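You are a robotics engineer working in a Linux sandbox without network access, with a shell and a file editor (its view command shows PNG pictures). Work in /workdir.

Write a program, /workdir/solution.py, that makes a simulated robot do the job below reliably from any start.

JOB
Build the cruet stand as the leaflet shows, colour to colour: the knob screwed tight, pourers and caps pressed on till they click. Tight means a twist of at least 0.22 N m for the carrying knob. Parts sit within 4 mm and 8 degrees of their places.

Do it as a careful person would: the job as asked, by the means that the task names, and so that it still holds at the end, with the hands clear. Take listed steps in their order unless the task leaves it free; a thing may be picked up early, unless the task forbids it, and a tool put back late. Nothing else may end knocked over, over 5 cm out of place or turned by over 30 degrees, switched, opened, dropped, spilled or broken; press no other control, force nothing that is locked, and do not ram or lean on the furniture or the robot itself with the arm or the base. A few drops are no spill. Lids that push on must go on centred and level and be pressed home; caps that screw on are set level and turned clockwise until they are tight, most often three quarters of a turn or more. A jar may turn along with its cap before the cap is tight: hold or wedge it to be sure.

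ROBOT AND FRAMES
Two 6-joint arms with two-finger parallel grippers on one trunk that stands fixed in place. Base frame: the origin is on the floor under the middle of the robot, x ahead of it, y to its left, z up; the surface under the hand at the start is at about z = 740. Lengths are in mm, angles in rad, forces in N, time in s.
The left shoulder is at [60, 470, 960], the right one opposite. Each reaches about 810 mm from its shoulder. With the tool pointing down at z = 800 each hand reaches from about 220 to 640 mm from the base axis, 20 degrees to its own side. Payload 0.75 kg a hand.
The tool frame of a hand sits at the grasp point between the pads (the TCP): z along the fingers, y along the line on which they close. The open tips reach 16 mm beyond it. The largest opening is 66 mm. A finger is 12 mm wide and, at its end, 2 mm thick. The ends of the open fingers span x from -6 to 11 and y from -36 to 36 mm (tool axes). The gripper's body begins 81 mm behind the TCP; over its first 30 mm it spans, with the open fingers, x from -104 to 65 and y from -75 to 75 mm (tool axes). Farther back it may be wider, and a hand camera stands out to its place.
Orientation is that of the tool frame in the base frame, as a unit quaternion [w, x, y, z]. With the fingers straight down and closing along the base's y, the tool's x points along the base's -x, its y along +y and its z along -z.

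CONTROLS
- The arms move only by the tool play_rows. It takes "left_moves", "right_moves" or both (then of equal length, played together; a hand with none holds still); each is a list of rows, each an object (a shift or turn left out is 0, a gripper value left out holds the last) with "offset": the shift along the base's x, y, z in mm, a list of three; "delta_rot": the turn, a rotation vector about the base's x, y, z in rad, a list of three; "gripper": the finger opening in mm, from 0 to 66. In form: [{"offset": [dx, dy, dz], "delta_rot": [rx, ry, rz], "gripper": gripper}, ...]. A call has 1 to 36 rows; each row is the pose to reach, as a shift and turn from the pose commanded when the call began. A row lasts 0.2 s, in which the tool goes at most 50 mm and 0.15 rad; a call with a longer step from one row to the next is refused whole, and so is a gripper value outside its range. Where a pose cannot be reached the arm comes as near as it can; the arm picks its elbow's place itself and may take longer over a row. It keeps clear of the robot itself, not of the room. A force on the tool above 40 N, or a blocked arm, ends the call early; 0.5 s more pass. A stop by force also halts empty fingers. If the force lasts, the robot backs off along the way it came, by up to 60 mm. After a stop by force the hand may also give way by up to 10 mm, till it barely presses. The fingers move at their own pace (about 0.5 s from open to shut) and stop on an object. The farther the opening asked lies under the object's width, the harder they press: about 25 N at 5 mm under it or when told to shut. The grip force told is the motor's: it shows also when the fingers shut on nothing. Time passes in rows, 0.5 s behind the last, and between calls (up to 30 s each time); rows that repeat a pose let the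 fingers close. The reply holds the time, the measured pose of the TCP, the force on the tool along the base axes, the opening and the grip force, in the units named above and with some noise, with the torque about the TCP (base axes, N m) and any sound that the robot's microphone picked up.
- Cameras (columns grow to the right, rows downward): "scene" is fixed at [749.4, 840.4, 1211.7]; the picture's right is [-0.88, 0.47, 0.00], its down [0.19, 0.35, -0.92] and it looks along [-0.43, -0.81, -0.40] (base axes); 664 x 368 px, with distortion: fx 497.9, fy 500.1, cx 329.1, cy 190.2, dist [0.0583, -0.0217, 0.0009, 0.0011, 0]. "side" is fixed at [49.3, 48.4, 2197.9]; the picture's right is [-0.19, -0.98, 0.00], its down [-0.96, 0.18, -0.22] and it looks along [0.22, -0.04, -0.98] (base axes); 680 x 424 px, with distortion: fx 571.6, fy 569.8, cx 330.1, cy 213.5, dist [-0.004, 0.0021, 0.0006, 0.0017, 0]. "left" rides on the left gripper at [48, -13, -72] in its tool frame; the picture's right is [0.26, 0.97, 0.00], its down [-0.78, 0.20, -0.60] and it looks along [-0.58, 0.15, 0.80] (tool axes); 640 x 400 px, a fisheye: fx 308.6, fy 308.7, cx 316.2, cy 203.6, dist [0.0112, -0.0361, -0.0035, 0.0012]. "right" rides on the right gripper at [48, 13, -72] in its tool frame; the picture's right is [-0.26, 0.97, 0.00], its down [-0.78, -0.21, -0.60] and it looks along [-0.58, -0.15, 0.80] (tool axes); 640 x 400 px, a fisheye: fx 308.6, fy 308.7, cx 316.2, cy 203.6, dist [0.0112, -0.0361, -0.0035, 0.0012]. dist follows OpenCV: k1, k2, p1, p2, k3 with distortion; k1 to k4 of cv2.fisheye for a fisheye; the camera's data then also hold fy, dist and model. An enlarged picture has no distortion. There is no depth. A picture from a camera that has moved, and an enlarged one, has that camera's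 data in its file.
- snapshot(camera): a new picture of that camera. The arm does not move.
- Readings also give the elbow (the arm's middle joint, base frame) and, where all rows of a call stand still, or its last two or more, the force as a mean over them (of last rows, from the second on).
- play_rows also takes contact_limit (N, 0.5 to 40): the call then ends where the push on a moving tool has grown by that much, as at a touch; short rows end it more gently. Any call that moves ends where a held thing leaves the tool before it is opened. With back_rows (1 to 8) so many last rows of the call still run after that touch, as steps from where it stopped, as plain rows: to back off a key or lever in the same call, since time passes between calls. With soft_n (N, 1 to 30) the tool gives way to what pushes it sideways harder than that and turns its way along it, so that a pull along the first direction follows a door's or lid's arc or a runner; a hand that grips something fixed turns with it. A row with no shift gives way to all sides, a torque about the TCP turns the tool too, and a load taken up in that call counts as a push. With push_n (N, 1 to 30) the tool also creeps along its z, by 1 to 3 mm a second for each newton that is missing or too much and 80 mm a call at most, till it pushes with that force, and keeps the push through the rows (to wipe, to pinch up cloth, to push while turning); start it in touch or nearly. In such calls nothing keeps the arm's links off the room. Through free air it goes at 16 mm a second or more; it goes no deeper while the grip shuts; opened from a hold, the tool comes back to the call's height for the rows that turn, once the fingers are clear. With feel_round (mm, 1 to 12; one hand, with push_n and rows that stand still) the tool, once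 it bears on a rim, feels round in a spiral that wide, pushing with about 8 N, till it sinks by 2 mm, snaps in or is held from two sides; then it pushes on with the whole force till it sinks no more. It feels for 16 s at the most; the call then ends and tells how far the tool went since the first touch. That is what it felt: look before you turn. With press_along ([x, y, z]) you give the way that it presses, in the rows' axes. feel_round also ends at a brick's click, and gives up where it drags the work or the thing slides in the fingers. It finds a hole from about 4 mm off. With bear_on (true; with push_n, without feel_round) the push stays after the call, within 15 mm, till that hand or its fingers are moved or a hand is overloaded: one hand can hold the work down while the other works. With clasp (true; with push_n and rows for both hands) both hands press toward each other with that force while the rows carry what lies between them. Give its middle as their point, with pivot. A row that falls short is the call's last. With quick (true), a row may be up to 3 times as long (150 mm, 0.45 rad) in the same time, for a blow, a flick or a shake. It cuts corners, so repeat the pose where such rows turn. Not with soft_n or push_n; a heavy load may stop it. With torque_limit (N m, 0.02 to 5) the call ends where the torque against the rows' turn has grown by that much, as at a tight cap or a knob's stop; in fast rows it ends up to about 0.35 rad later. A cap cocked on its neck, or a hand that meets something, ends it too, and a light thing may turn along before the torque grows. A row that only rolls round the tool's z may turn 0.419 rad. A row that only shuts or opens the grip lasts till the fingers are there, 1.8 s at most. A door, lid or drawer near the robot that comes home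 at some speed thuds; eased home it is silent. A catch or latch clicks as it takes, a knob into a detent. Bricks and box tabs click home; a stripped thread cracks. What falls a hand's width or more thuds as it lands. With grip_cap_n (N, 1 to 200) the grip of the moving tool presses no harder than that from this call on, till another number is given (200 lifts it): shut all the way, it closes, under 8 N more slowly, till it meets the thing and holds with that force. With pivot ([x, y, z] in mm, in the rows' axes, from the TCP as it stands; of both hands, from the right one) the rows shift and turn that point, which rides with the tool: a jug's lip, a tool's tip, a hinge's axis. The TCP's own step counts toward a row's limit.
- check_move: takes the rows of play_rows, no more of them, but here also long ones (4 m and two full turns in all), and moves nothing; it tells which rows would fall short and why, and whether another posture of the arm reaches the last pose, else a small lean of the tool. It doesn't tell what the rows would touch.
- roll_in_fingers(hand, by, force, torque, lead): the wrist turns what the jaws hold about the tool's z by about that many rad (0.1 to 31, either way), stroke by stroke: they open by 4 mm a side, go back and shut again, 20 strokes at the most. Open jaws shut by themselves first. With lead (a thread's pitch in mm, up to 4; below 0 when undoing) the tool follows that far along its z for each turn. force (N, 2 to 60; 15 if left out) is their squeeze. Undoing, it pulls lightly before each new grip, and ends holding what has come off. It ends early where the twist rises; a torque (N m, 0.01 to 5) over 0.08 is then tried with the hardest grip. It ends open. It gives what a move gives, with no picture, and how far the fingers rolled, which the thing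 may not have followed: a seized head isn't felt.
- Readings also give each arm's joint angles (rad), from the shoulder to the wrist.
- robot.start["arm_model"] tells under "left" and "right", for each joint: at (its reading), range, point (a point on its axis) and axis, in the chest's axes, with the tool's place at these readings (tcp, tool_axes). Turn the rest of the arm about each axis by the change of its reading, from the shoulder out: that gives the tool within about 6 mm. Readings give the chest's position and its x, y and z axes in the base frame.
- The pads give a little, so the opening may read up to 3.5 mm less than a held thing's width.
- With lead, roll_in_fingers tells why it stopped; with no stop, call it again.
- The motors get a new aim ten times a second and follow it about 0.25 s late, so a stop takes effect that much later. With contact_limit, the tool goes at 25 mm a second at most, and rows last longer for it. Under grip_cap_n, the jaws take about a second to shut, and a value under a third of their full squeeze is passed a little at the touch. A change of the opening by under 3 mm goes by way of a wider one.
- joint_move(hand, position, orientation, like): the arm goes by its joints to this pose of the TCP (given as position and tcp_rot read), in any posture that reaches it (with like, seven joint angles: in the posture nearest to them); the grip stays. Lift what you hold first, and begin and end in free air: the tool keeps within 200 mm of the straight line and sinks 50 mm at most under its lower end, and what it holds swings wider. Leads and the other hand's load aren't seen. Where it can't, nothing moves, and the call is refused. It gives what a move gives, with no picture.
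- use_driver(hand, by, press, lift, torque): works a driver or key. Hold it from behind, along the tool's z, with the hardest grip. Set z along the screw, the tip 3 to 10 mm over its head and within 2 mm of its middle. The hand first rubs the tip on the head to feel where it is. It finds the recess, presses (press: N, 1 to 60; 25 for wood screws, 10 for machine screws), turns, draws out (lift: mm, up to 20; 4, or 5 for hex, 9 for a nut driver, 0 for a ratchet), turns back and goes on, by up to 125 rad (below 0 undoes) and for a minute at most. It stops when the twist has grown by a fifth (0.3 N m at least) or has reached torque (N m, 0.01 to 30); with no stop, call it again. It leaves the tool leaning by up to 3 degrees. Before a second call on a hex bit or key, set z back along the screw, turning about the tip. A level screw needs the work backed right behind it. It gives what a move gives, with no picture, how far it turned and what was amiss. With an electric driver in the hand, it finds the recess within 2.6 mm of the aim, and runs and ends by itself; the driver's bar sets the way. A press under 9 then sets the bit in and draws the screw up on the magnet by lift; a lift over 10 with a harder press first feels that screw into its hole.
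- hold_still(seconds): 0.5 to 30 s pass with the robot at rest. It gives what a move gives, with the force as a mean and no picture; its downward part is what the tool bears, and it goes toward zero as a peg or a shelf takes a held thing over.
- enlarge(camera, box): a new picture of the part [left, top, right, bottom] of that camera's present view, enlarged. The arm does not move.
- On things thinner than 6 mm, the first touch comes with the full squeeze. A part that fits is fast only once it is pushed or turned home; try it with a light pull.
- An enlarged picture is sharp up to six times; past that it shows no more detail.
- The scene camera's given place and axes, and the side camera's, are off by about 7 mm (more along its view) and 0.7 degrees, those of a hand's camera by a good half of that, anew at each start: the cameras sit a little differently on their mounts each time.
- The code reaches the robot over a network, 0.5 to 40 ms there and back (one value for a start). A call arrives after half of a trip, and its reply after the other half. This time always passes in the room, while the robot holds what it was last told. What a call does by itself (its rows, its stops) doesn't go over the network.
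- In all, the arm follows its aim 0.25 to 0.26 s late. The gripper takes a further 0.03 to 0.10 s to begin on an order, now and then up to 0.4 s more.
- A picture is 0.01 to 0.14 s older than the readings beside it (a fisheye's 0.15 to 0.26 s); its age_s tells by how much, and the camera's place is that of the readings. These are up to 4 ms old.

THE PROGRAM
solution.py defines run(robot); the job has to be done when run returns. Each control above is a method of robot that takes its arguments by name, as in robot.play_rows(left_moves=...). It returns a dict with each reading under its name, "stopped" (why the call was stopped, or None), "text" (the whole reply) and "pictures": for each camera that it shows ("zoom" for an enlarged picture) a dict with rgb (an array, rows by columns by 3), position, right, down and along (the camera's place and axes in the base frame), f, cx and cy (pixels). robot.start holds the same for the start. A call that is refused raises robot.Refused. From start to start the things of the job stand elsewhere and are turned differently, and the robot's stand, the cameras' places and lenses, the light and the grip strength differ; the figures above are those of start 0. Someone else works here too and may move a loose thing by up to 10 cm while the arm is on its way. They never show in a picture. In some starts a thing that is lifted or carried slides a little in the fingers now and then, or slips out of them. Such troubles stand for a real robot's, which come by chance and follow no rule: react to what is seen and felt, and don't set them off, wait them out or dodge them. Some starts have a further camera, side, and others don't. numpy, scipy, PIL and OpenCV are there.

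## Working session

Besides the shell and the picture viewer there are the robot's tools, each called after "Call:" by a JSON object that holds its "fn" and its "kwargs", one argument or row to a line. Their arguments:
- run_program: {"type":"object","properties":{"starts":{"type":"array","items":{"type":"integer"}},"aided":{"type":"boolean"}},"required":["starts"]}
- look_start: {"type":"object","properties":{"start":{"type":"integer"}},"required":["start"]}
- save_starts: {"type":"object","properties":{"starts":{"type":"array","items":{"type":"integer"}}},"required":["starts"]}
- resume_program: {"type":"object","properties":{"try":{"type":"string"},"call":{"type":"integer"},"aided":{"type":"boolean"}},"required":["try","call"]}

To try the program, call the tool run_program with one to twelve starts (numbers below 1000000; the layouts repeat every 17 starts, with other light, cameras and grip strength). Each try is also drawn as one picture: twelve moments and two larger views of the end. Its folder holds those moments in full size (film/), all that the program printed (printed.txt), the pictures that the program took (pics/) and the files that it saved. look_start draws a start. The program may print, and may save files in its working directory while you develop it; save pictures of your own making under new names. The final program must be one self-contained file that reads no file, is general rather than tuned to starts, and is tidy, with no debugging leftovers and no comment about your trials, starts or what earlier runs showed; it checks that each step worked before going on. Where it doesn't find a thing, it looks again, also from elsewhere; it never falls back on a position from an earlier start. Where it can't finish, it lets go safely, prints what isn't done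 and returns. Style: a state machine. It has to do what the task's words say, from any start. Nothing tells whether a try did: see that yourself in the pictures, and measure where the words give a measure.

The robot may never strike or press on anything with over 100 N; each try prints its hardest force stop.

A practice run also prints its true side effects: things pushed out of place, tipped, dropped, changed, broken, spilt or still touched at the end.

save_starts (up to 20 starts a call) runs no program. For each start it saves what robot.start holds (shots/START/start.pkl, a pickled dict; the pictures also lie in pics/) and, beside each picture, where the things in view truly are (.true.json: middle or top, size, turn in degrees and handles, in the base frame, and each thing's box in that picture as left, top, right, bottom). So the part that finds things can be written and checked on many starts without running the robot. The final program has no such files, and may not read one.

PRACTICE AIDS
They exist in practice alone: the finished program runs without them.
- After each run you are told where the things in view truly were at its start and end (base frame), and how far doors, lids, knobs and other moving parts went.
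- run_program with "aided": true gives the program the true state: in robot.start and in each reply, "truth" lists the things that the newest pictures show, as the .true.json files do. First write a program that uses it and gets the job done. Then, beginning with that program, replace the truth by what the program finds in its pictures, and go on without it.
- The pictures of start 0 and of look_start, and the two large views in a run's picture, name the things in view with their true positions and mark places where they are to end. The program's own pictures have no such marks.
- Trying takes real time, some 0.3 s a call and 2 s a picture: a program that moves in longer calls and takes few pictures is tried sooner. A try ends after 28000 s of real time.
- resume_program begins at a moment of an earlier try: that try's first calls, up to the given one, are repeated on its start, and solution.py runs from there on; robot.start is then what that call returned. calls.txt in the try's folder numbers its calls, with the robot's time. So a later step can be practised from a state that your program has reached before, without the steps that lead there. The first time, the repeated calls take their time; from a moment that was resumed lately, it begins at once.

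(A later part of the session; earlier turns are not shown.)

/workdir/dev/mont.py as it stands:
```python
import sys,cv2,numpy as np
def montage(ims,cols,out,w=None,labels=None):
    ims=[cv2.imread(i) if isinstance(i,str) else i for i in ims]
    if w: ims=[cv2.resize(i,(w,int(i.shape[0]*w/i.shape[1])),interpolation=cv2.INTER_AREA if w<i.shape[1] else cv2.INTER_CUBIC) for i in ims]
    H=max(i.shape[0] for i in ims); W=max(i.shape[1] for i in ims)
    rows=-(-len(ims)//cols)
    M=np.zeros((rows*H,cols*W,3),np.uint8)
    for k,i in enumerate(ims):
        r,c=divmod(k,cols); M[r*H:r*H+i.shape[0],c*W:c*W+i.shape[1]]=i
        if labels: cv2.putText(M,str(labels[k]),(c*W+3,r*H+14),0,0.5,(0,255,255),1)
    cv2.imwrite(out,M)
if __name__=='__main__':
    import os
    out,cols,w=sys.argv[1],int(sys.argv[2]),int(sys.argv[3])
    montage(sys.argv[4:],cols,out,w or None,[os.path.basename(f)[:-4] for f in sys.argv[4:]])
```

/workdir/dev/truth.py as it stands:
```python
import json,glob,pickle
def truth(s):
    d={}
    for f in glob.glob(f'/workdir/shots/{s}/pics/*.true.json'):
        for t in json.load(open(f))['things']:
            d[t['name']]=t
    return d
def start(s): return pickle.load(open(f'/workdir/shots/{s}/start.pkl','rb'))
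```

```bash
cd /workdir; cat runs/003*/printed.txt; ls runs/003*/pics
```

```text
mv [0 0 0] 1 0 err [-0.2 -0.2  0. ] pos [336.2, 107.2, 992.9] [-0.008, 0.003, 1.0, 0.009] F [0.4, -0.7, 0.2] 0.8 0.35 []
clock: 0.8
left_position: [336.2, 107.2, 992.9]
left_tcp_rot: [-0.008, 0.003, 1.0, 0.009]
left_force: [0.4, -0.7, 0.2]
left_mean force: [-0.02, -0.52, 0.09]
left_moment: [0.08, -0.05, 0.05]
left_opening: 66.0
left_gripper_force: 0.2
left_joint angles: [0.918, 0.361, 0.0, 1.299, 0.002, 1.504, 0.913]
left_elbow: [157.1, 339.7, 1222.1]
right_position: [344.8, -234.3, 984.9]
right_tcp_rot: [-0.01, -0.002, 1.0, -0.007]
right_force: [-2.0, -2.2, -1.0]
right_mean force: [-0.99, -1.24, -0.45]
right_moment: [0.09, -0.06, 0.0]
right_opening: 65.6
right_gripper_force: 0.0
right_joint angles: [0.689, 0.077, 0.0, 1.73, 0.002, 1.36, 0.686]
right_elbow: [124.0, -416.9, 1257.1]
left joints allow a turn about the tool's z of: [3.84, -2.094]
chest position: [-0.0, 0.0, 959.9]
chest axes: [[1.0, 0.0, 0.0], [0.0, 1.0, 0.0], [0.0, 0.0, 1.0]]
{'stopped': None, 'clock': 0.8, 'left_position': [336.2, 107.2, 992.9], 'left_tcp_rot': [-0.008, 0.003, 1.0, 0.009], 'left_force': [0.4, -0.7, 0.2], 'left_mean force': [-0.02, -0.52, 0.09], 'left_moment': [0.08, -0.05, 0.05], 'left_opening': 66.0, 'left_gripper_force': 0.2, 'left_joint angles': [0.918, 0.361, 0.0, 1.299, 0.002, 1.504, 0.913], 'left_elbow': [157.1, 339.7, 1222.1], 'right_position': [344.8, -234.3, 984.9], 'right_tcp_rot': [-0.01, -0.002, 1.0, -0.007], 'right_force': [-2.0, -2.2, -1.0], 'right_mean force': [-0.99, -1.24, -0.45], 'right_moment': [0.09, -0.06, 0.0], 'right_opening': 65.6, 'right_gripper_force': 0.0, 'right_joint angles': [0.689, 0.077, 0.0, 1.73, 0.002, 1.36, 0.686], 'right_elbow': [124.0, -416.9, 1257.1], "left joints allow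 a turn about the tool's z of": [3.84, -2.094], 'chest position': [-0.0, 0.0, 959.9], 'chest axes': [[1.0, 0.0, 0.0], [0.0, 1.0, 0.0], [0.0, 0.0, 1.0]]}
mv [120 -80   0] 5 0 err [-36.6  21.3   0.8] pos [419.8, 48.7, 993.7] [-0.008, 0.003, 1.0, 0.008] F [-7.0, 8.3, -0.9] 2.2 0.64 []
mv [0 0 0] 1 3 err [-35.4  20.3   5.1] pos [421.0, 47.7, 998.0] [-0.003, 0.003, 1.0, 0.002] F [0.3, -0.1, 2.6] 3.6 0.69 []
clock: 3.6
left_position: [421.0, 47.7, 998.0]
left_tcp_rot: [-0.003, 0.003, 1.0, 0.002]
left_force: [0.3, -0.1, 2.6]
left_mean force: [-0.87, 0.41, 2.39]
left_moment: [-0.06, -0.13, 0.13]
left_opening: 66.0
left_gripper_force: 0.0
left_joint angles: [0.862, 0.941, 0.0, 0.26, 0.003, 1.95, 0.859]
left_elbow: [237.8, 257.9, 1091.1]
right_position: [344.9, -234.4, 985.0]
right_tcp_rot: [-0.009, -0.002, 1.0, -0.007]
right_force: [-0.5, -1.1, -1.3]
right_mean force: [-1.21, -0.94, -0.81]
right_moment: [0.11, -0.04, -0.02]
right_opening: 65.6
right_gripper_force: 0.0
right_joint angles: [0.691, 0.077, 0.0, 1.73, 0.002, 1.36, 0.686]
right_elbow: [124.0, -416.9, 1257.1]
left joints allow a turn about the tool's z of: [3.84, -2.094]
chest position: [-0.0, 0.0, 959.9]
chest axes: [[1.0, 0.0, 0.0], [0.0, 1.0, 0.0], [0.0, 0.0, 1.0]]
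mv [1. 0. 0.] 1 0 err [-36.4  20.4   4.7] pos [421.0, 47.8, 997.6] [-0.004, 0.003, 1.0, 0.003] F [-0.7, -1.1, 2.1] 4.3 0.33 []
mv [1. 0. 0.] 1 0 err [-37.1  21.4  -1.2] pos [421.3, 48.8, 991.7] [-0.009, 0.003, 1.0, 0.008] F [-6.2, 6.5, -0.8] 5.0 0.33 []
mv [1. 0. 0.] 1 0 err [-36.7  21.2 -10.9] pos [422.7, 48.6, 982.0] [-0.013, 0.003, 1.0, 0.013] F [5.7, -8.0, -0.4] 5.8 0.76 []
mv [1. 0. 0.] 1 0 err [-37.8  22.6  -1.2] pos [422.6, 50.0, 991.7] [-0.009, 0.003, 1.0, 0.008] F [-6.8, 6.3, -0.2] 6.5 0.42 []
mv [1. 0. 0.] 1 0 err [-38.1  22.9  -1.7] pos [423.3, 50.3, 991.2] [-0.009, 0.003, 1.0, 0.008] F [-5.6, 5.3, -0.7] 7.2 0.31 []
mv [1. 0. 0.] 1 0 err [-38.9  22.9  -1.3] pos [423.5, 50.3, 991.6] [-0.008, 0.003, 1.0, 0.008] F [-5.2, 4.4, 0.6] 8.0 0.32 []
mv [1. 0. 0.] 1 0 err [-39.8  22.9  -1.2] pos [423.6, 50.3, 991.7] [-0.008, 0.003, 1.0, 0.008] F [-4.5, 3.9, 0.2] 8.7 0.32 []
mv [1. 0. 0.] 1 0 err [-40.   23.1  -2.5] pos [424.4, 50.5, 990.4] [-0.009, 0.003, 1.0, 0.008] F [-5.0, 3.8, 0.8] 9.4 0.34 []
mv [-1.  0.  0.] 1 0 err [-38.9  23.1  -2.2] pos [424.5, 50.5, 990.7] [-0.008, 0.003, 1.0, 0.008] F [-4.2, 3.6, 0.5] 10.1 0.42 []
mv [-1.  0.  0.] 1 0 err [-37.4  22.6  -8.7] pos [425.0, 50.0, 984.2] [-0.011, 0.003, 1.0, 0.011] F [1.9, -3.3, -2.0] 10.9 0.61 []
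mv [-1.  0.  0.] 1 0 err [-36.2  22.5 -11.2] pos [425.2, 49.9, 981.7] [-0.012, 0.003, 1.0, 0.012] F [6.2, -8.0, -1.1] 11.6 0.33 []
mv [-1.  0.  0.] 1 0 err [-36.5  24.2 -14.8] pos [423.9, 51.6, 978.1] [-0.016, 0.003, 1.0, 0.017] F [11.1, -14.1, 0.7] 12.3 0.35 []
mv [-1.  0.  0.] 1 0 err [-35.6  24.2 -13.9] pos [423.8, 51.6, 979.0] [-0.014, 0.003, 1.0, 0.014] F [14.2, -15.4, 2.5] 13.1 0.34 []
mv [-1.  0.  0.] 1 0 err [-35.3  25.1 -14. ] pos [423.1, 52.5, 978.9] [-0.014, 0.003, 1.0, 0.014] F [14.9, -17.1, 2.3] 13.8 0.33 []
mv [-1.  0.  0.] 1 0 err [-34.3  25.2 -13.8] pos [423.1, 52.6, 979.1] [-0.014, 0.003, 1.0, 0.014] F [4.5, -4.0, -1.7] 14.5 0.38 []
mv [-1.  0.  0.] 1 0 err [-34.   25.5 -14.1] pos [422.4, 52.9, 978.8] [-0.014, 0.003, 1.0, 0.014] F [15.9, -16.5, 2.9] 15.2 0.38 []
mv [-1.  0.  0.] 1 0 err [-33.5  26.  -13.9] pos [421.9, 53.4, 979.0] [-0.014, 0.002, 1.0, 0.014] F [15.6, -17.9, 4.9] 16.0 0.58 []
mv [-1.  0.  0.] 1 0 err [-34.7  25.7 -13. ] pos [419.7, 53.1, 979.9] [-0.014, 0.003, 1.0, 0.014] F [16.1, -18.3, 3.7] 16.7 0.35 []
mv [0. 1. 0.] 1 0 err [-35.2  25.  -13.2] pos [419.2, 53.4, 979.7] [-0.014, 0.003, 1.0, 0.014] F [16.5, -18.2, 3.7] 17.4 0.35 []
mv [0. 1. 0.] 1 0 err [-35.2  24.1 -12.9] pos [419.2, 53.5, 980.0] [-0.014, 0.003, 1.0, 0.014] F [17.1, -18.8, 3.6] 18.1 0.33 []
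mv [0. 1. 0.] 1 0 err [-36.1  23.9 -12.6] pos [418.3, 54.3, 980.3] [-0.014, 0.003, 1.0, 0.014] F [16.7, -19.4, 5.4] 18.9 0.32 []
mv [0. 1. 0.] 1 0 err [-36.7  23.7 -13.4] pos [417.7, 55.1, 979.5] [-0.014, 0.003, 1.0, 0.014] F [16.9, -19.1, 5.0] 19.6 0.34 []
mv [0. 1. 0.] 1 0 err [-36.7  22.8 -13.5] pos [417.7, 55.2, 979.4] [-0.014, 0.003, 1.0, 0.014] F [14.0, -15.1, 2.8] 20.3 0.33 []
mv [0. 1. 0.] 1 0 err [-37.3  22.4 -13. ] pos [417.1, 55.8, 979.9] [-0.014, 0.003, 1.0, 0.014] F [17.7, -19.7, 5.5] 21.1 0.59 []
mv [0. 1. 0.] 1 0 err [-38.   22.1 -12.9] pos [416.4, 56.5, 980.0] [-0.014, 0.003, 1.0, 0.014] F [16.7, -20.6, 5.1] 21.8 0.31 []
mv [0. 1. 0.] 1 0 err [-38.1  21.4 -12.2] pos [416.3, 56.8, 980.7] [-0.014, 0.003, 1.0, 0.014] F [16.1, -20.5, 4.4] 22.5 0.35 []
mv [ 0. -1.  0.] 1 0 err [-38.   22.5 -12.1] pos [416.4, 56.9, 980.8] [-0.014, 0.003, 1.0, 0.014] F [8.0, -11.0, 1.4] 23.3 0.34 []
mv [ 0. -1.  0.] 1 0 err [-38.4  23.9 -11.7] pos [416.0, 57.3, 981.2] [-0.015, 0.003, 1.0, 0.015] F [-5.6, 6.3, -5.9] 24.0 0.45 []
mv [ 0. -1.  0.] 1 0 err [-37.9  24.3  -8. ] pos [416.5, 56.7, 984.9] [-0.012, 0.003, 1.0, 0.012] F [-8.8, 9.0, -6.1] 24.7 0.38 []
mv [ 0. -1.  0.] 1 0 err [-37.3  24.8  -3.9] pos [417.1, 56.2, 989.0] [-0.01, 0.003, 1.0, 0.01] F [-11.2, 14.4, -5.7] 25.4 0.34 []
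mv [ 0. -1.  0.] 1 0 err [-36.8  25.2  -2.4] pos [417.6, 55.6, 990.5] [-0.009, 0.003, 1.0, 0.008] F [-14.5, 15.3, -6.0] 26.2 0.6 []
mv [ 0. -1.  0.] 1 0 err [-36.8  26.3  -2.1] pos [417.6, 55.7, 990.8] [-0.009, 0.003, 1.0, 0.008] F [-13.1, 16.0, -6.2] 26.9 0.31 []
mv [ 0. -1.  0.] 1 0 err [-36.   26.2  -2.2] pos [418.4, 54.6, 990.7] [-0.009, 0.003, 1.0, 0.008] F [-13.9, 16.7, -4.7] 27.6 0.31 []
mv [ 0. -1.  0.] 1 0 err [-36.   26.5  -1.8] pos [418.4, 53.9, 991.1] [-0.009, 0.003, 1.0, 0.008] F [-14.0, 17.5, -5.8] 28.4 0.33 []
mv [ 0. -1.  0.] 1 0 err [-35.7  27.   -2.2] pos [418.7, 53.4, 990.7] [-0.009, 0.003, 1.0, 0.008] F [-13.3, 16.2, -6.0] 29.1 0.37 []
mv [ 0. -1.  0.] 1 0 err [-35.7  27.5  -1.3] pos [418.7, 52.9, 991.6] [-0.009, 0.003, 1.0, 0.008] F [-12.7, 15.9, -6.3] 29.8 0.35 []
mv [0. 0. 1.] 1 0 err [-35.4  27.   -1.8] pos [419.0, 52.4, 992.1] [-0.009, 0.003, 1.0, 0.008] F [-7.8, 9.8, -3.3] 30.6 0.37 []
mv [0. 0. 1.] 1 0 err [-35.5  26.7  -2.8] pos [418.9, 52.1, 992.1] [-0.009, 0.003, 1.0, 0.008] F [-9.4, 12.7, -4.1] 31.3 0.71 []
mv [0. 0. 1.] 1 0 err [-35.4  26.8  -2.2] pos [419.0, 52.2, 993.7] [-0.009, 0.003, 1.0, 0.008] F [-12.2, 15.4, -4.7] 32.0 0.46 []
mv [0. 0. 1.] 1 0 err [-35.6  26.8  -1.5] pos [418.8, 52.2, 995.4] [-0.009, 0.003, 1.0, 0.008] F [-10.4, 14.7, -4.0] 32.7 0.4 []
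mv [0. 0. 1.] 1 0 err [-35.7  26.9  -1.2] pos [418.7, 52.3, 996.7] [-0.009, 0.003, 1.0, 0.008] F [-10.5, 13.1, -4.7] 33.5 0.31 []
mv [0. 0. 1.] 1 0 err [-35.7  26.8  -1.7] pos [418.7, 52.2, 997.2] [-0.009, 0.003, 1.0, 0.008] F [-10.1, 13.2, -3.3] 34.2 0.31 []
mv [0. 0. 1.] 1 0 err [-35.4  26.4  -2. ] pos [419.0, 51.8, 997.9] [-0.009, 0.003, 1.0, 0.008] F [-9.2, 11.5, -3.6] 34.9 1.53 []
mv [0. 0. 1.] 1 0 err [-35.3  26.2  -1.3] pos [419.1, 51.6, 999.6] [-0.009, 0.003, 1.0, 0.008] F [-6.1, 8.7, -1.2] 35.6 0.44 []
mv [ 0.  0. -1.] 1 0 err [-35.1  25.9  -0.4] pos [419.3, 51.3, 999.5] [-0.008, 0.003, 1.0, 0.007] F [-2.3, 4.3, 0.7] 36.4 0.61 []
mv [ 0.  0. -1.] 1 0 err [-34.8  25.1  -8.2] pos [419.6, 50.5, 990.7] [-0.011, 0.003, 1.0, 0.011] F [8.7, -7.9, 2.3] 37.1 0.36 []
mv [ 0.  0. -1.] 1 0 err [-34.8  25.   -7.1] pos [419.6, 50.4, 990.8] [-0.011, 0.003, 1.0, 0.011] F [4.4, -3.4, 0.8] 37.8 0.3 []
mv [ 0.  0. -1.] 1 0 err [-34.5  24.6  -6.5] pos [419.9, 50.0, 990.4] [-0.01, 0.003, 1.0, 0.01] F [7.7, -8.1, 2.9] 38.6 0.31 []
mv [ 0.  0. -1.] 1 0 err [-34.6  24.9 -10.6] pos [419.8, 50.3, 985.3] [-0.012, 0.003, 1.0, 0.012] F [11.3, -12.4, 2.9] 39.3 0.3 []
mv [ 0.  0. -1.] 1 0 err [-34.8  25.1 -12.3] pos [419.6, 50.5, 982.6] [-0.014, 0.003, 1.0, 0.013] F [14.1, -15.8, 3.1] 40.0 0.33 []
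mv [ 0.  0. -1.] 1 0 err [-34.8  24.9 -12.8] pos [419.6, 50.3, 981.1] [-0.014, 0.003, 1.0, 0.014] F [14.9, -16.8, 3.4] 40.8 0.32 []
mv [ 0.  0. -1.] 1 0 err [-34.8  25.1 -13.2] pos [419.6, 50.5, 979.7] [-0.014, 0.003, 1.0, 0.014] F [16.4, -17.7, 3.6] 41.5 0.56 []
mv [ 0.  0. -1.] 1 0 err [-35.   25.3 -13.2] pos [419.4, 50.7, 978.7] [-0.014, 0.003, 1.0, 0.014] F [15.8, -19.5, 4.2] 42.2 0.32 []
mv [ 0.  0. -1.] 1 0 err [-35.   25.3 -12.1] pos [419.4, 50.7, 978.8] [-0.014, 0.003, 1.0, 0.014] F [10.2, -10.9, 1.7] 42.9 0.31 []
[419.3, 50.6, 979.2] 0.8507635593414307
[419.1, 50.7, 979.6] 0.8936581611633301
taken 1.0258989334106445 ['stopped', 'text', 'taken', 'pictures']
0.42897677421569824
2.97 times; it has an f, cx and cy of its own 0.7875804901123047 {'position': array([ 372.4,   36.3, 1053.8]), 'right': array([-0.25,  0.97,  0.03]), 'down': array([0.79, 0.18, 0.58]), 'along': array([ 0.56,  0.17, -0.81]), 'f': 915.9, 'cx': 306.8, 'cy': 453.2, 'age_s': 0.227, 'rgb': (640, 640, 3)}
7.74 times; it has an f, cx and cy of its own 0.6503336429595947 {'position': array([ 372.4,   36.3, 1053.8]), 'right': array([-0.25,  0.97,  0.03]), 'down': array([0.79, 0.18, 0.58]), 'along': array([ 0.56,  0.17, -0.81]), 'f': 2387.5, 'cx': -622.0, 'cy': 603.6, 'age_s': 0.234, 'rgb': (640, 640, 3)}
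0.91 times; it has an f, cx and cy of its own 0.7525002956390381 {'position': array([ 372.4,   36.3, 1053.8]), 'right': array([-0.25,  0.97,  0.03]), 'down': array([0.79, 0.18, 0.58]), 'along': array([ 0.56,  0.17, -0.81]), 'f': 280.9, 'cx': 309.7, 'cy': 428.9, 'age_s': 0.231, 'rgb': (640, 640, 3)}
1.29 times; it has an f, cx and cy of its own 0.6627206802368164 {'position': array([ 372.4,   36.3, 1053.9]), 'right': array([-0.25,  0.97,  0.03]), 'down': array([0.79, 0.18, 0.58]), 'along': array([ 0.56,  0.17, -0.81]), 'f': 398.3, 'cx': -214.2, 'cy': 853.9, 'age_s': 0.237, 'rgb': (640, 640, 3)}
{'stopped': None, 'text': 'left hand would fall short: row 1 (row 1: the arm is stretched; short by 493.0 mm and 0.0 rad; no clear posture reaches the last pose from here)', 'left hand would fall short': 'row 1 (row 1: the arm is stretched; short by 493.0 mm and 0.0 rad; no clear posture reaches the last pose from here)', 'pictures': {}} 0.1286635398864746
clock: 49.3
left_position: [418.7, 50.9, 982.3]
left_tcp_rot: [-0.014, 0.003, 1.0, 0.014]
left_force: [-7.3, 8.2, -5.4]
left_mean force: [1.25, -0.86, -1.87]
left_moment: [-0.15, -0.04, -0.1]
left_opening: 0.1
left_gripper_force: 19.5
left_joint angles: [0.862, 0.885, 0.0, 0.424, 0.003, 1.873, 0.855]
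left_elbow: [238.0, 263.7, 1104.1]
right_position: [345.1, -234.3, 985.0]
right_tcp_rot: [-0.009, -0.002, 1.0, -0.008]
right_force: [0.0, -0.8, -0.1]
right_mean force: [-0.23, -0.06, 0.02]
right_moment: [-0.01, -0.01, 0.02]
right_opening: 65.6
right_gripper_force: 0.1
right_joint angles: [0.691, 0.079, 0.0, 1.728, 0.0, 1.36, 0.686]
right_elbow: [124.4, -416.5, 1255.7]
left joints allow a turn about the tool's z of: [3.84, -2.094]
chest position: [-0.0, 0.0, 959.9]
chest axes: [[1.0, 0.0, 0.0], [0.0, 1.0, 0.0], [0.0, 0.0, 1.0]] 0.4428136348724365
mv [-100  200    0] 30 0 err [-37.6  21.5   0. ] pos [316.8, 246.9, 990.9] [-0.011, 0.003, 1.0, 0.008] F [7.4, -8.1, 2.3] 55.9 2.59 []
clock: 57.3
left_position: [395.3, 250.2, 992.6]
left_tcp_rot: [-0.011, 0.381, 0.925, 0.003]
left_force: [-9.5, 5.2, -3.3]
left_moment: [-0.09, -0.05, 0.1]
left_opening: 0.1
left_gripper_force: 18.6
left_joint angles: [0.581, 0.173, 0.0, 1.574, -0.002, 1.417, -0.202]
left_elbow: [152.9, 408.8, 1248.5]
right_position: [345.1, -234.3, 985.0]
right_tcp_rot: [-0.009, -0.002, 1.0, -0.008]
right_force: [-0.7, 0.0, 0.8]
right_moment: [0.01, 0.01, 0.01]
right_opening: 65.6
right_gripper_force: 0.0
right_joint angles: [0.691, 0.079, 0.0, 1.728, 0.0, 1.36, 0.686]
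right_elbow: [124.4, -416.5, 1255.7]
chest position: [-0.0, 0.0, 959.9]
chest axes: [[1.0, 0.0, 0.0], [0.0, 1.0, 0.0], [0.0, 0.0, 1.0]] 0.814100980758667
000_left.json
000_left.png
000_right.json
000_right.png
000_scene.json
000_scene.png
000_side.json
000_side.png
069_left.json
069_left.png
070_scene.json
070_scene.png
071_zoom.json
071_zoom.png
072_zoom.json
072_zoom.png
073_zoom.json
073_zoom.png
074_zoom.json
074_zoom.png
077_left.json
077_left.png
078_zoom.json
078_zoom.png
```

```bash
cd /workdir && python3 dev/mont.py dev/a.png 3 560 runs/003*/pics/0{69_left,77_left,78_zoom,72_zoom,73_zoom,74_zoom}.png; cat runs/003*/pics/073_zoom.json; cd dev; python3 -c "
from truth import *
import numpy as np
np.set_printoptions(precision=3,suppress=True,linewidth=200)
from scipy.spatial.transform import Rotation as Rot
for s in range(0,17,2):
  st=start(s)
  for h in ('left','right'):
    m=st['arm_model'][h]; P=np.array(m['point']); T=np.array(m['tool_axes'])
    u=P[3]-P[1]; f=P[5]-P[3]; t=np.array(m['tcp'])-P[5]
    el=lambda v: np.arctan2(v[2],np.hypot(v[0],v[1]))
    q=m['at']; p=st['pictures'][h]
    print(s,h,np.array([np.linalg.norm(u),np.linalg.norm(f)]),T@t,np.array([np.arctan2(u[1],u[0]),q[0],el(u)+q[1],el(f)+q[1]+q[3]]), T@(p['position']-np.array(m['tcp'])-[0,0,960]),T@p['along'],T@p['right'],p['f'],p['cx'],p['cy'],p['dist'][:2])
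"
```

```text
{"position": [372.4, 36.3, 1053.8], "right": [-0.2493, 0.9679, 0.0334], "down": [0.7934, 0.1843, 0.5802], "along": [0.5553, 0.1712, -0.8138], "f": 280.9, "cx": 309.7, "cy": 428.9, "age_s": 0.231}0 left [305.864 300.039] [  0.092  -0.063 199.76 ] [-0.893  0.893  1.375  1.571] [ 48.665 -12.314 -73.282] [-0.578  0.153  0.802] [ 0.256  0.967 -0.   ] 308.6 316.2 203.6 [ 0.011 -0.036]
0 right [305.896 300.046] [  0.155  -0.077 199.75 ] [0.912 0.912 1.375 1.571] [ 48.894  13.058 -72.252] [-0.577 -0.153  0.802] [-0.256  0.967 -0.001] 308.6 316.2 203.6 [ 0.011 -0.036]
2 left [305.822 299.995] [  0.071  -0.003 199.752] [-0.754  0.754  1.375  1.571] [ 48.047 -13.172 -73.319] [-0.576  0.155  0.803] [ 0.257  0.966 -0.001] 308.6 316.2 203.6 [ 0.011 -0.036]
2 right [305.857 300.038] [  0.134   0.046 199.732] [0.882 0.882 1.375 1.571] [ 47.909  12.518 -72.322] [-0.576 -0.151  0.803] [-0.254  0.967 -0.001] 308.6 316.2 203.6 [ 0.011 -0.036]
4 left [305.803 300.073] [  0.134   0.093 199.762] [-0.738  0.738  1.375  1.571] [ 48.463 -12.744 -73.115] [-0.576  0.152  0.803] [ 0.255  0.967 -0.   ] 308.6 316.2 203.6 [ 0.011 -0.036]
4 right [305.886 299.978] [  0.097   0.027 199.748] [0.874 0.874 1.375 1.57 ] [ 48.355  12.401 -72.315] [-0.576 -0.153  0.803] [-0.257  0.967  0.   ] 308.6 316.2 203.6 [ 0.011 -0.036]
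6 left [305.911 299.98 ] [  0.054   0.036 199.76 ] [-0.894  0.894  1.375  1.571] [ 48.369 -13.171 -73.18 ] [-0.576  0.152  0.803] [0.256 0.967 0.001] 308.6 316.2 203.6 [ 0.011 -0.036]
6 right [305.846 300.057] [  0.043   0.01  199.73 ] [1.044 1.044 1.375 1.571] [ 47.961  12.593 -72.107] [-0.576 -0.153  0.803] [-0.256  0.967  0.001] 308.6 316.2 203.6 [ 0.011 -0.036]
8 left [305.844 299.949] [  0.114  -0.024 199.757] [-0.899  0.898  1.375  1.571] [ 48.309 -12.26  -73.111] [-0.577  0.153  0.803] [0.256 0.967 0.   ] 308.6 316.2 203.6 [ 0.011 -0.036]
8 right [305.818 300.085] [  0.159  -0.091 199.759] [0.914 0.914 1.375 1.571] [ 48.774  13.119 -72.241] [-0.577 -0.153  0.803] [-0.256  0.967  0.   ] 308.6 316.2 203.6 [ 0.011 -0.036]
10 left [305.882 300.032] [  0.117   0.05  199.763] [-0.746  0.745  1.375  1.57 ] [ 48.458 -13.075 -73.222] [-0.577  0.152  0.802] [0.256 0.967 0.001] 308.6 316.2 203.6 [ 0.011 -0.036]
10 right [305.89  300.027] [  0.08   -0.06  199.832] [0.729 0.729 1.375 1.571] [ 48.07   12.603 -72.251] [-0.577 -0.153  0.802] [-0.256  0.967  0.   ] 308.6 316.2 203.6 [ 0.011 -0.036]
12 left [305.871 300.025] [  0.146  -0.011 199.749] [-0.992  0.992  1.375  1.571] [ 48.727 -12.559 -73.257] [-0.576  0.152  0.803] [0.256 0.967 0.001] 308.6 316.2 203.6 [ 0.011 -0.036]
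12 right [305.871 300.059] [  0.171  -0.069 199.841] [0.619 0.619 1.375 1.571] [ 48.765  12.407 -72.233] [-0.576 -0.154  0.803] [-0.257  0.967  0.001] 308.6 316.2 203.6 [ 0.011 -0.036]
14 left [305.892 299.975] [  0.074   0.04  199.767] [ 0.421 -0.421  1.375  1.571] [ 47.723 -12.911 -73.5  ] [-0.577  0.153  0.802] [0.256 0.967 0.   ] 308.6 316.2 203.6 [ 0.011 -0.036]
14 right [305.864 300.044] [  0.128   0.008 199.742] [0.381 0.382 1.375 1.571] [ 48.036  13.347 -72.193] [-0.577 -0.153  0.802] [-0.255  0.967  0.   ] 308.6 316.2 203.6 [ 0.011 -0.036]
16 left [305.831 300.044] [  0.08   -0.029 199.753] [-0.894  0.894  1.375  1.571] [ 47.499 -12.564 -71.754] [-0.578  0.153  0.801] [0.257 0.966 0.   ] 308.6 316.2 203.6 [ 0.011 -0.036]
16 right [305.825 299.997] [  0.046   0.054 199.75 ] [0.925 0.925 1.375 1.571] [ 48.598  12.374 -72.219] [-0.578 -0.152  0.802] [-0.255  0.967 -0.001] 308.6 316.2 203.6 [ 0.011 -0.036]
```

View /workdir/dev/a.png

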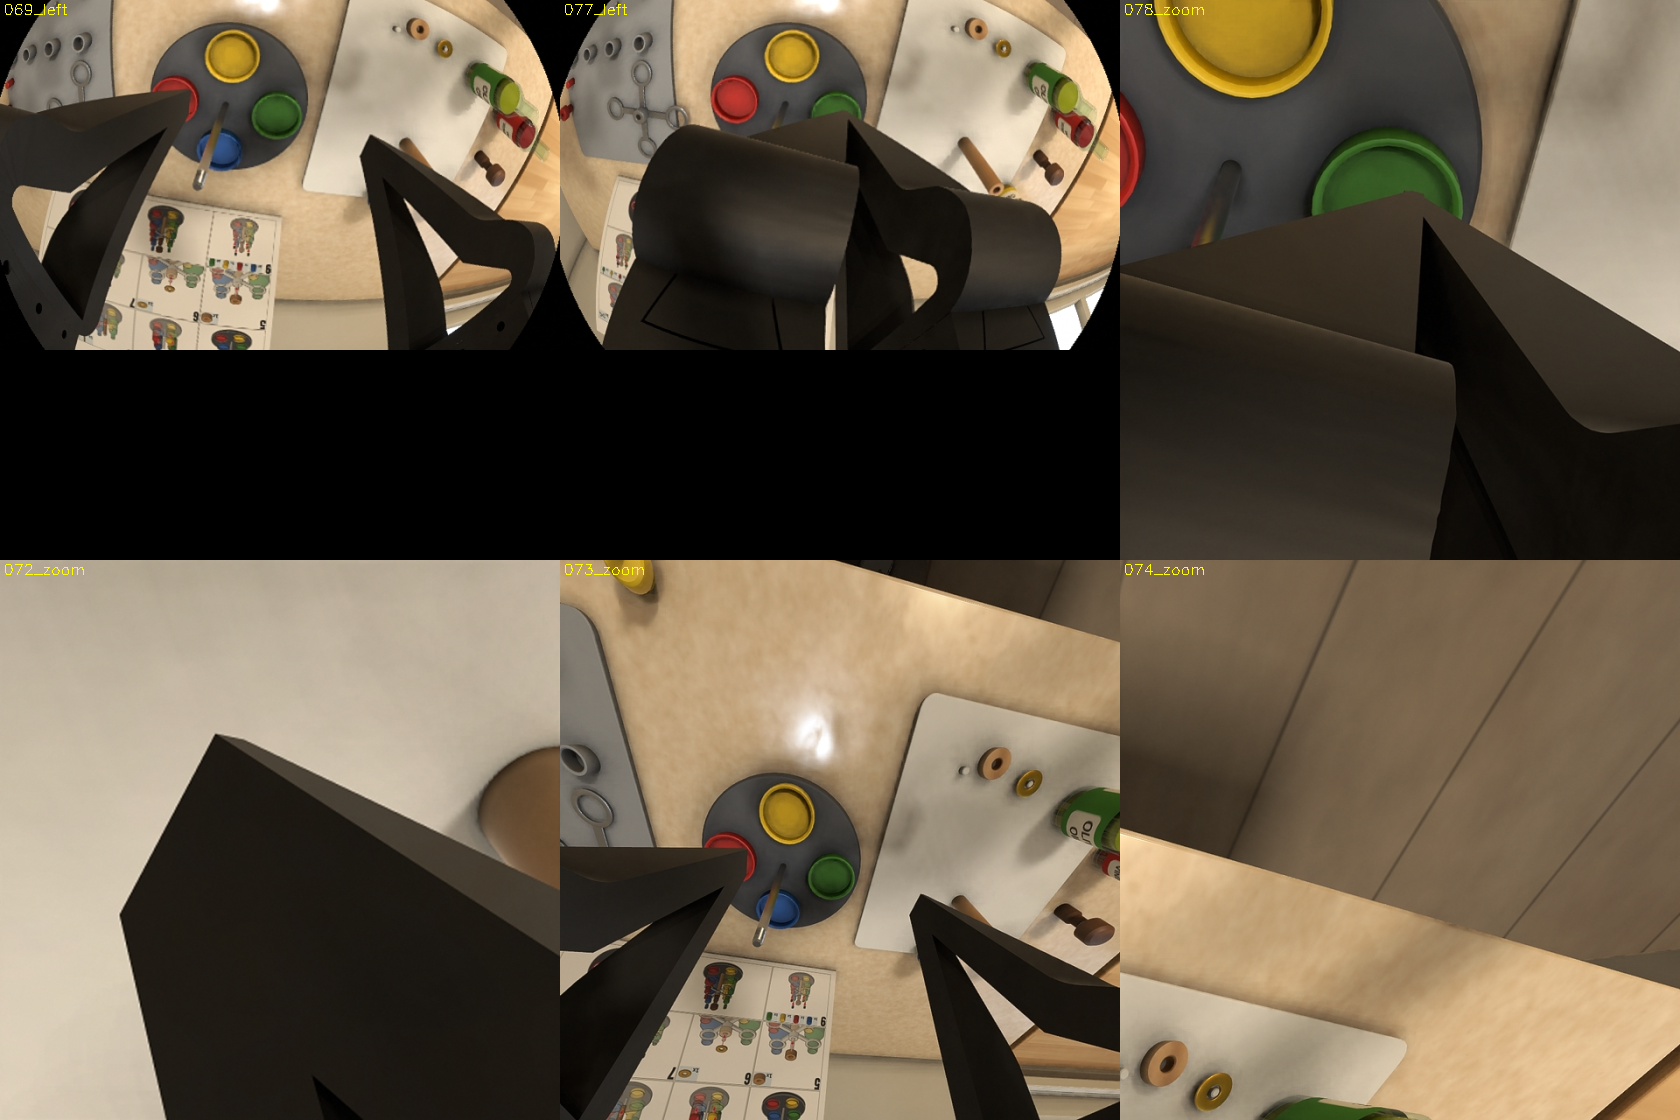

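```bash
cd /workdir && cat > dev/kin.py <<'E'
import numpy as np
from scipy.spatial.transform import Rotation as Rot
np.set_printoptions(precision=2,suppress=True,linewidth=200)
L1,L2,L3,E0=305.86,300.03,199.76,1.375
SG={'left':-1,'right':1}
SH={'left':np.array([60,470,960.]),'right':np.array([60,-470,960.])}
def Rx(a): c,s=np.cos(a),np.sin(a); return np.array([[1,0,0],[0,c,-s],[0,s,c]])
def Ry(a): c,s=np.cos(a),np.sin(a); return np.array([[c,0,s],[0,1,0],[-s,0,c]])
def Rz(a): c,s=np.cos(a),np.sin(a); return np.array([[c,-s,0],[s,c,0],[0,0,1]])
R0=np.array([[0,0,1],[0,1,0],[-1,0,0.]])
def fk(h,q):
    "q: canonical six angles (azimuth, shoulder, elbow, roll, pitch, roll)"
    A=Rz(q[0]); e=SH[h]+A@Ry(q[1]-E0)@[L1,0,0]; B=A@Ry(q[1]+q[2]-np.pi/2); w=e+B[:,0]*L2
    C=B@Rx(q[3])@Ry(q[4])@Rx(q[5])
    return w+C[:,0]*L3, C@R0
def ik(h,p,R,flip=False):
    w=np.array(p)-R[:,2]*L3-SH[h]; az=np.arctan2(w[1],w[0]); r=np.hypot(w[0],w[1]); d=np.hypot(r,w[2])
    if d>L1+L2-0.2: return None
    a=np.arccos((L1*L1+d*d-L2*L2)/(2*L1*d)); b=np.arccos((L2*L2+d*d-L1*L1)/(2*L2*d)); el=np.arctan2(w[2],r)
    q1=E0-el-a; q2=np.pi/2-q1-(el-b)
    M=(Rz(az)@Ry(q1+q2-np.pi/2)).T@R@R0.T
    s=-1 if flip else 1
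    return np.array([az,q1,q2,np.arctan2(s*M[1,0],-s*M[2,0]),s*np.arccos(np.clip(M[0,0],-1,1)),np.arctan2(s*M[0,1],s*M[0,2])])
LO=np.array([-3.05,-1.81,0.25,-3.05,-1.83,-3.05]); HI=np.array([3.05,1.21,3.1,3.05,2.19,3.05])
def canon(h,j): s=SG[h]; return np.array([s*j[0],j[1],j[3],s*j[4],j[5],s*j[6]])
def seven(h,q): s=SG[h]; return [float(x) for x in (s*q[0],q[1],0,q[2],s*q[3],q[4],s*q[5])]
def quat(R): return [float(x) for x in Rot.from_matrix(R).as_quat(scalar_first=True)]
def mat(q): return Rot.from_quat(q,scalar_first=True).as_matrix()
DOWN=np.diag([-1.,1,-1])
def toolR(az,tilt,roll=0): return Rz(az)@Ry(-tilt)@DOWN@Rz(roll)
E
cat > solution.py <<'E'
import sys,pickle,time; sys.path.insert(0,'/workdir/dev')
from kin import *
def run(robot):
    log=[]; rng=np.random.default_rng(1)
    def call(name,**kw):
        r=getattr(robot,name)(**kw); log.append((name,kw,r)); return r
    def jm(h,q):
        p,R=fk(h,q); return call('joint_move',hand=h,position=p.tolist(),orientation=quat(R),like=seven(h,q))
    park={h:ik(h,SH[h]+[280,0,60],DOWN) for h in SH}
    for h in SH: jm(h,park[h])
    call('snapshot',camera='scene')
    if 'side' in robot.start['pictures']:
        call('enlarge',camera='side',box=[170,50,510,262])
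    t=time.time()
    for h in SH:
        qs=[]
        while len(qs)<30:
            p=np.array([rng.uniform(280,560),-SG[h]*rng.uniform(-30,450),rng.uniform(985,1060)])
            az=np.arctan2(-p[1],700-p[0])+rng.uniform(-.6,.6)
            R=toolR(az,rng.uniform(-.25,.7),rng.uniform(-.7,.7))
            q=ik(h,p,R)
            if q is not None and (q>LO).all() and (q<HI).all() and q[4]>.35 and abs(q[3])<1.3 and q[2]>.45: qs.append(q)
        qs.sort(key=lambda q:q[0])
        for q in qs:
            try: r=jm(h,q)
            except robot.Refused as e: print(e); continue
            r2=call('hold_still',seconds=1.0)
            print(h,q,(canon(h,r[h+'_joint angles'])-q)*1000,(canon(h,r2[h+'_joint angles'])-q)*1000)
            call('enlarge',camera=h,box=[120,20,510,330])
        q=ik(h,[450,-SG[h]*100,980],toolR(SG[h]*.7,.5)); jm(h,q)
        for j in range(6):
            for s in [2]*6+[-2]*10:
                p0,R0_=fk(h,q); q=q.copy(); q[j]+=s*.001; p,R=fk(h,q)
                if h=='left':
                    r=call('play_rows',**{h+'_moves':[dict(offset=(p-p0).tolist(),delta_rot=Rot.from_matrix(R@R0_.T).as_rotvec().tolist())]})
                    qq=ik(h,r[h+'_position'],mat(r[h+'_tcp_rot']))
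                    print(j,s,(qq-q)*1000,(canon(h,r[h+'_joint angles'])-q)*1000,r[h+'_force'])
        jm(h,park[h])
    print(time.time()-t, time.time())
    pickle.dump((robot.start,log),open('log.pkl','wb'))
    print('\n'*3000)
E
```

```text
(no output)
```

Call:
{"fn": "run_program", "kwargs": {
  "starts": [5,1000,2001]
}}

```text
start 5: the program ran to its end; ended at 262 s after 284 calls; force stops 0; side effects: none; picture: runs/004_start5/film.png
truly, at the start (base frame, mm): cruet stand middle [497.0, 0.0, 823.0], turned -93.0 degrees; olive oil cruet middle [386.0, 318.0, 810.0], turned 57.0 degrees; sesame oil cruet middle [592.0, 366.0, 810.0], turned 126.0 degrees; wine vinegar cruet middle [422.0, 413.0, 802.0], turned -112.0 degrees; cider vinegar cruet middle [603.0, 238.0, 810.0], turned -126.0 degrees; beech column middle [516.0, 245.0, 799.0], turned -90.0 degrees; neck guard middle [526.0, -212.0, 756.0], turned 174.0 degrees; beech collar middle [361.0, 201.0, 754.0], turned 91.0 degrees; brass washer middle [371.0, 245.0, 757.0], turned -90.0 degrees; carrying knob middle [510.0, 412.0, 774.0], turned 171.0 degrees; green pourer middle [435.0, -439.0, 768.0], turned 105.0 degrees; yellow pourer middle [296.0, -111.0, 768.0], turned 150.0 degrees; red pourer middle [514.0, -411.0, 776.0], turned 168.0 degrees; blue pourer middle [384.0, -454.0, 768.0], turned -20.0 degrees; green dust cap middle [356.0, -358.0, 757.0], turned 143.0 degrees; yellow dust cap middle [529.0, -506.0, 749.0], turned 96.0 degrees
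truly, at the end (base frame, mm): cruet stand middle [497.0, 0.0, 823.0], turned -93.0 degrees; olive oil cruet middle [386.0, 318.0, 810.0], turned 57.0 degrees; sesame oil cruet middle [592.0, 366.0, 810.0], turned 126.0 degrees; wine vinegar cruet middle [422.0, 413.0, 802.0], turned -112.0 degrees; cider vinegar cruet middle [603.0, 238.0, 810.0], turned -126.0 degrees; beech column middle [516.0, 245.0, 799.0], turned -90.0 degrees; neck guard middle [526.0, -212.0, 756.0], turned 174.0 degrees; beech collar middle [361.0, 201.0, 754.0], turned 91.0 degrees; brass washer middle [371.0, 245.0, 757.0], turned -90.0 degrees; carrying knob middle [510.0, 412.0, 774.0], turned 171.0 degrees; green pourer middle [435.0, -439.0, 768.0], turned 105.0 degrees; yellow pourer middle [296.0, -111.0, 768.0], turned 150.0 degrees; red pourer middle [514.0, -411.0, 776.0], turned 168.0 degrees; blue pourer middle [384.0, -454.0, 768.0], turned -20.0 degrees; green dust cap middle [356.0, -358.0, 757.0], turned 143.0 degrees; yellow dust cap middle [529.0, -506.0, 749.0], turned 96.0 degrees

start 1000: the program ran to its end; ended at 256 s after 284 calls; force stops 0; side effects: none; picture: runs/004_start1000/film.png
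truly, at the start (base frame, mm): cruet stand middle [439.0, -70.0, 823.0], turned 7.0 degrees; olive oil cruet middle [489.0, 305.0, 810.0], turned 8.0 degrees; sesame oil cruet middle [368.0, 411.0, 764.0], turned 0.0 degrees; wine vinegar cruet middle [477.0, 85.0, 810.0], turned 14.0 degrees; cider vinegar cruet middle [617.0, -115.0, 802.0], turned 4.0 degrees; beech column middle [516.0, 195.0, 799.0], turned -90.0 degrees; neck guard middle [534.0, -300.0, 756.0], turned -90.0 degrees; beech collar middle [443.0, 196.0, 754.0], turned -141.0 degrees; brass washer middle [371.0, 195.0, 757.0], turned -90.0 degrees; carrying knob middle [579.0, 82.0, 782.0], turned -171.0 degrees; green pourer middle [291.0, -195.0, 768.0], turned -83.0 degrees; yellow pourer middle [281.0, -39.0, 768.0], turned -160.0 degrees; red pourer middle [302.0, -298.0, 768.0], turned 72.0 degrees; blue pourer middle [367.0, -363.0, 776.0], turned 55.0 degrees; green dust cap middle [472.0, -439.0, 757.0], turned 123.0 degrees; yellow dust cap middle [309.0, -240.0, 747.0], turned -86.0 degrees
truly, at the end (base frame, mm): cruet stand middle [439.0, -70.0, 823.0], turned 7.0 degrees; olive oil cruet middle [489.0, 305.0, 810.0], turned 8.0 degrees; sesame oil cruet middle [368.0, 411.0, 764.0], turned 0.0 degrees; wine vinegar cruet middle [477.0, 85.0, 810.0], turned 14.0 degrees; cider vinegar cruet middle [617.0, -115.0, 802.0], turned 4.0 degrees; beech column middle [516.0, 195.0, 799.0], turned -90.0 degrees; neck guard middle [534.0, -300.0, 756.0], turned -90.0 degrees; beech collar middle [443.0, 196.0, 754.0], turned -141.0 degrees; brass washer middle [371.0, 195.0, 757.0], turned -90.0 degrees; carrying knob middle [579.0, 82.0, 782.0], turned -171.0 degrees; green pourer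 middle [291.0, -195.0, 768.0], turned -83.0 degrees; yellow pourer middle [281.0, -39.0, 768.0], turned -160.0 degrees; red pourer middle [302.0, -298.0, 768.0], turned 72.0 degrees; blue pourer middle [367.0, -363.0, 776.0], turned 55.0 degrees; green dust cap middle [472.0, -439.0, 757.0], turned 123.0 degrees; yellow dust cap middle [309.0, -240.0, 747.0], turned -86.0 degrees

start 2001: the program ran to its end; ended at 258 s after 284 calls; force stops 0; side effects: none; picture: runs/004_start2001/film.png
truly, at the start (base frame, mm): cruet stand middle [499.0, -74.0, 823.0], turned -2.0 degrees; olive oil cruet middle [461.0, 304.0, 810.0], turned -136.0 degrees; sesame oil cruet middle [348.0, -133.0, 802.0], turned -80.0 degrees; wine vinegar cruet middle [594.0, 281.0, 810.0], turned 56.0 degrees; cider vinegar cruet middle [445.0, 141.0, 810.0], turned 168.0 degrees; beech column middle [516.0, 195.0, 799.0], turned -90.0 degrees; neck guard middle [575.0, -412.0, 756.0], turned 15.0 degrees; beech collar middle [444.0, 60.0, 752.0], turned -160.0 degrees; brass washer middle [371.0, 195.0, 757.0], turned -90.0 degrees; carrying knob middle [342.0, 301.0, 782.0], turned -94.0 degrees; green pourer middle [338.0, -307.0, 776.0], turned -41.0 degrees; yellow pourer middle [427.0, -396.0, 776.0], turned -158.0 degrees; red pourer middle [298.0, -423.0, 768.0], turned -142.0 degrees; blue pourer middle [284.0, -482.0, 768.0], turned 39.0 degrees; green dust cap middle [358.0, -207.0, 757.0], turned -173.0 degrees; yellow dust cap middle [334.0, -515.0, 747.0], turned -165.0 degrees
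truly, at the end (base frame, mm): cruet stand middle [560.0, -99.0, 823.0], turned 7.0 degrees; olive oil cruet middle [461.0, 304.0, 810.0], turned -136.0 degrees; sesame oil cruet middle [348.0, -133.0, 802.0], turned -80.0 degrees; wine vinegar cruet middle [594.0, 281.0, 810.0], turned 56.0 degrees; cider vinegar cruet middle [445.0, 141.0, 810.0], turned 168.0 degrees; beech column middle [516.0, 195.0, 799.0], turned -90.0 degrees; neck guard middle [575.0, -412.0, 756.0], turned 15.0 degrees; beech collar middle [444.0, 60.0, 752.0], turned -160.0 degrees; brass washer middle [371.0, 195.0, 757.0], turned -90.0 degrees; carrying knob middle [342.0, 301.0, 782.0], turned -94.0 degrees; green pourer middle [338.0, -307.0, 776.0], turned -41.0 degrees; yellow pourer middle [427.0, -396.0, 776.0], turned -158.0 degrees; red pourer middle [298.0, -423.0, 768.0], turned -142.0 degrees; blue pourer middle [284.0, -482.0, 768.0], turned 39.0 degrees; green dust cap middle [358.0, -207.0, 757.0], turned -173.0 degrees; yellow dust cap middle [334.0, -515.0, 747.0], turned -165.0 degrees
```

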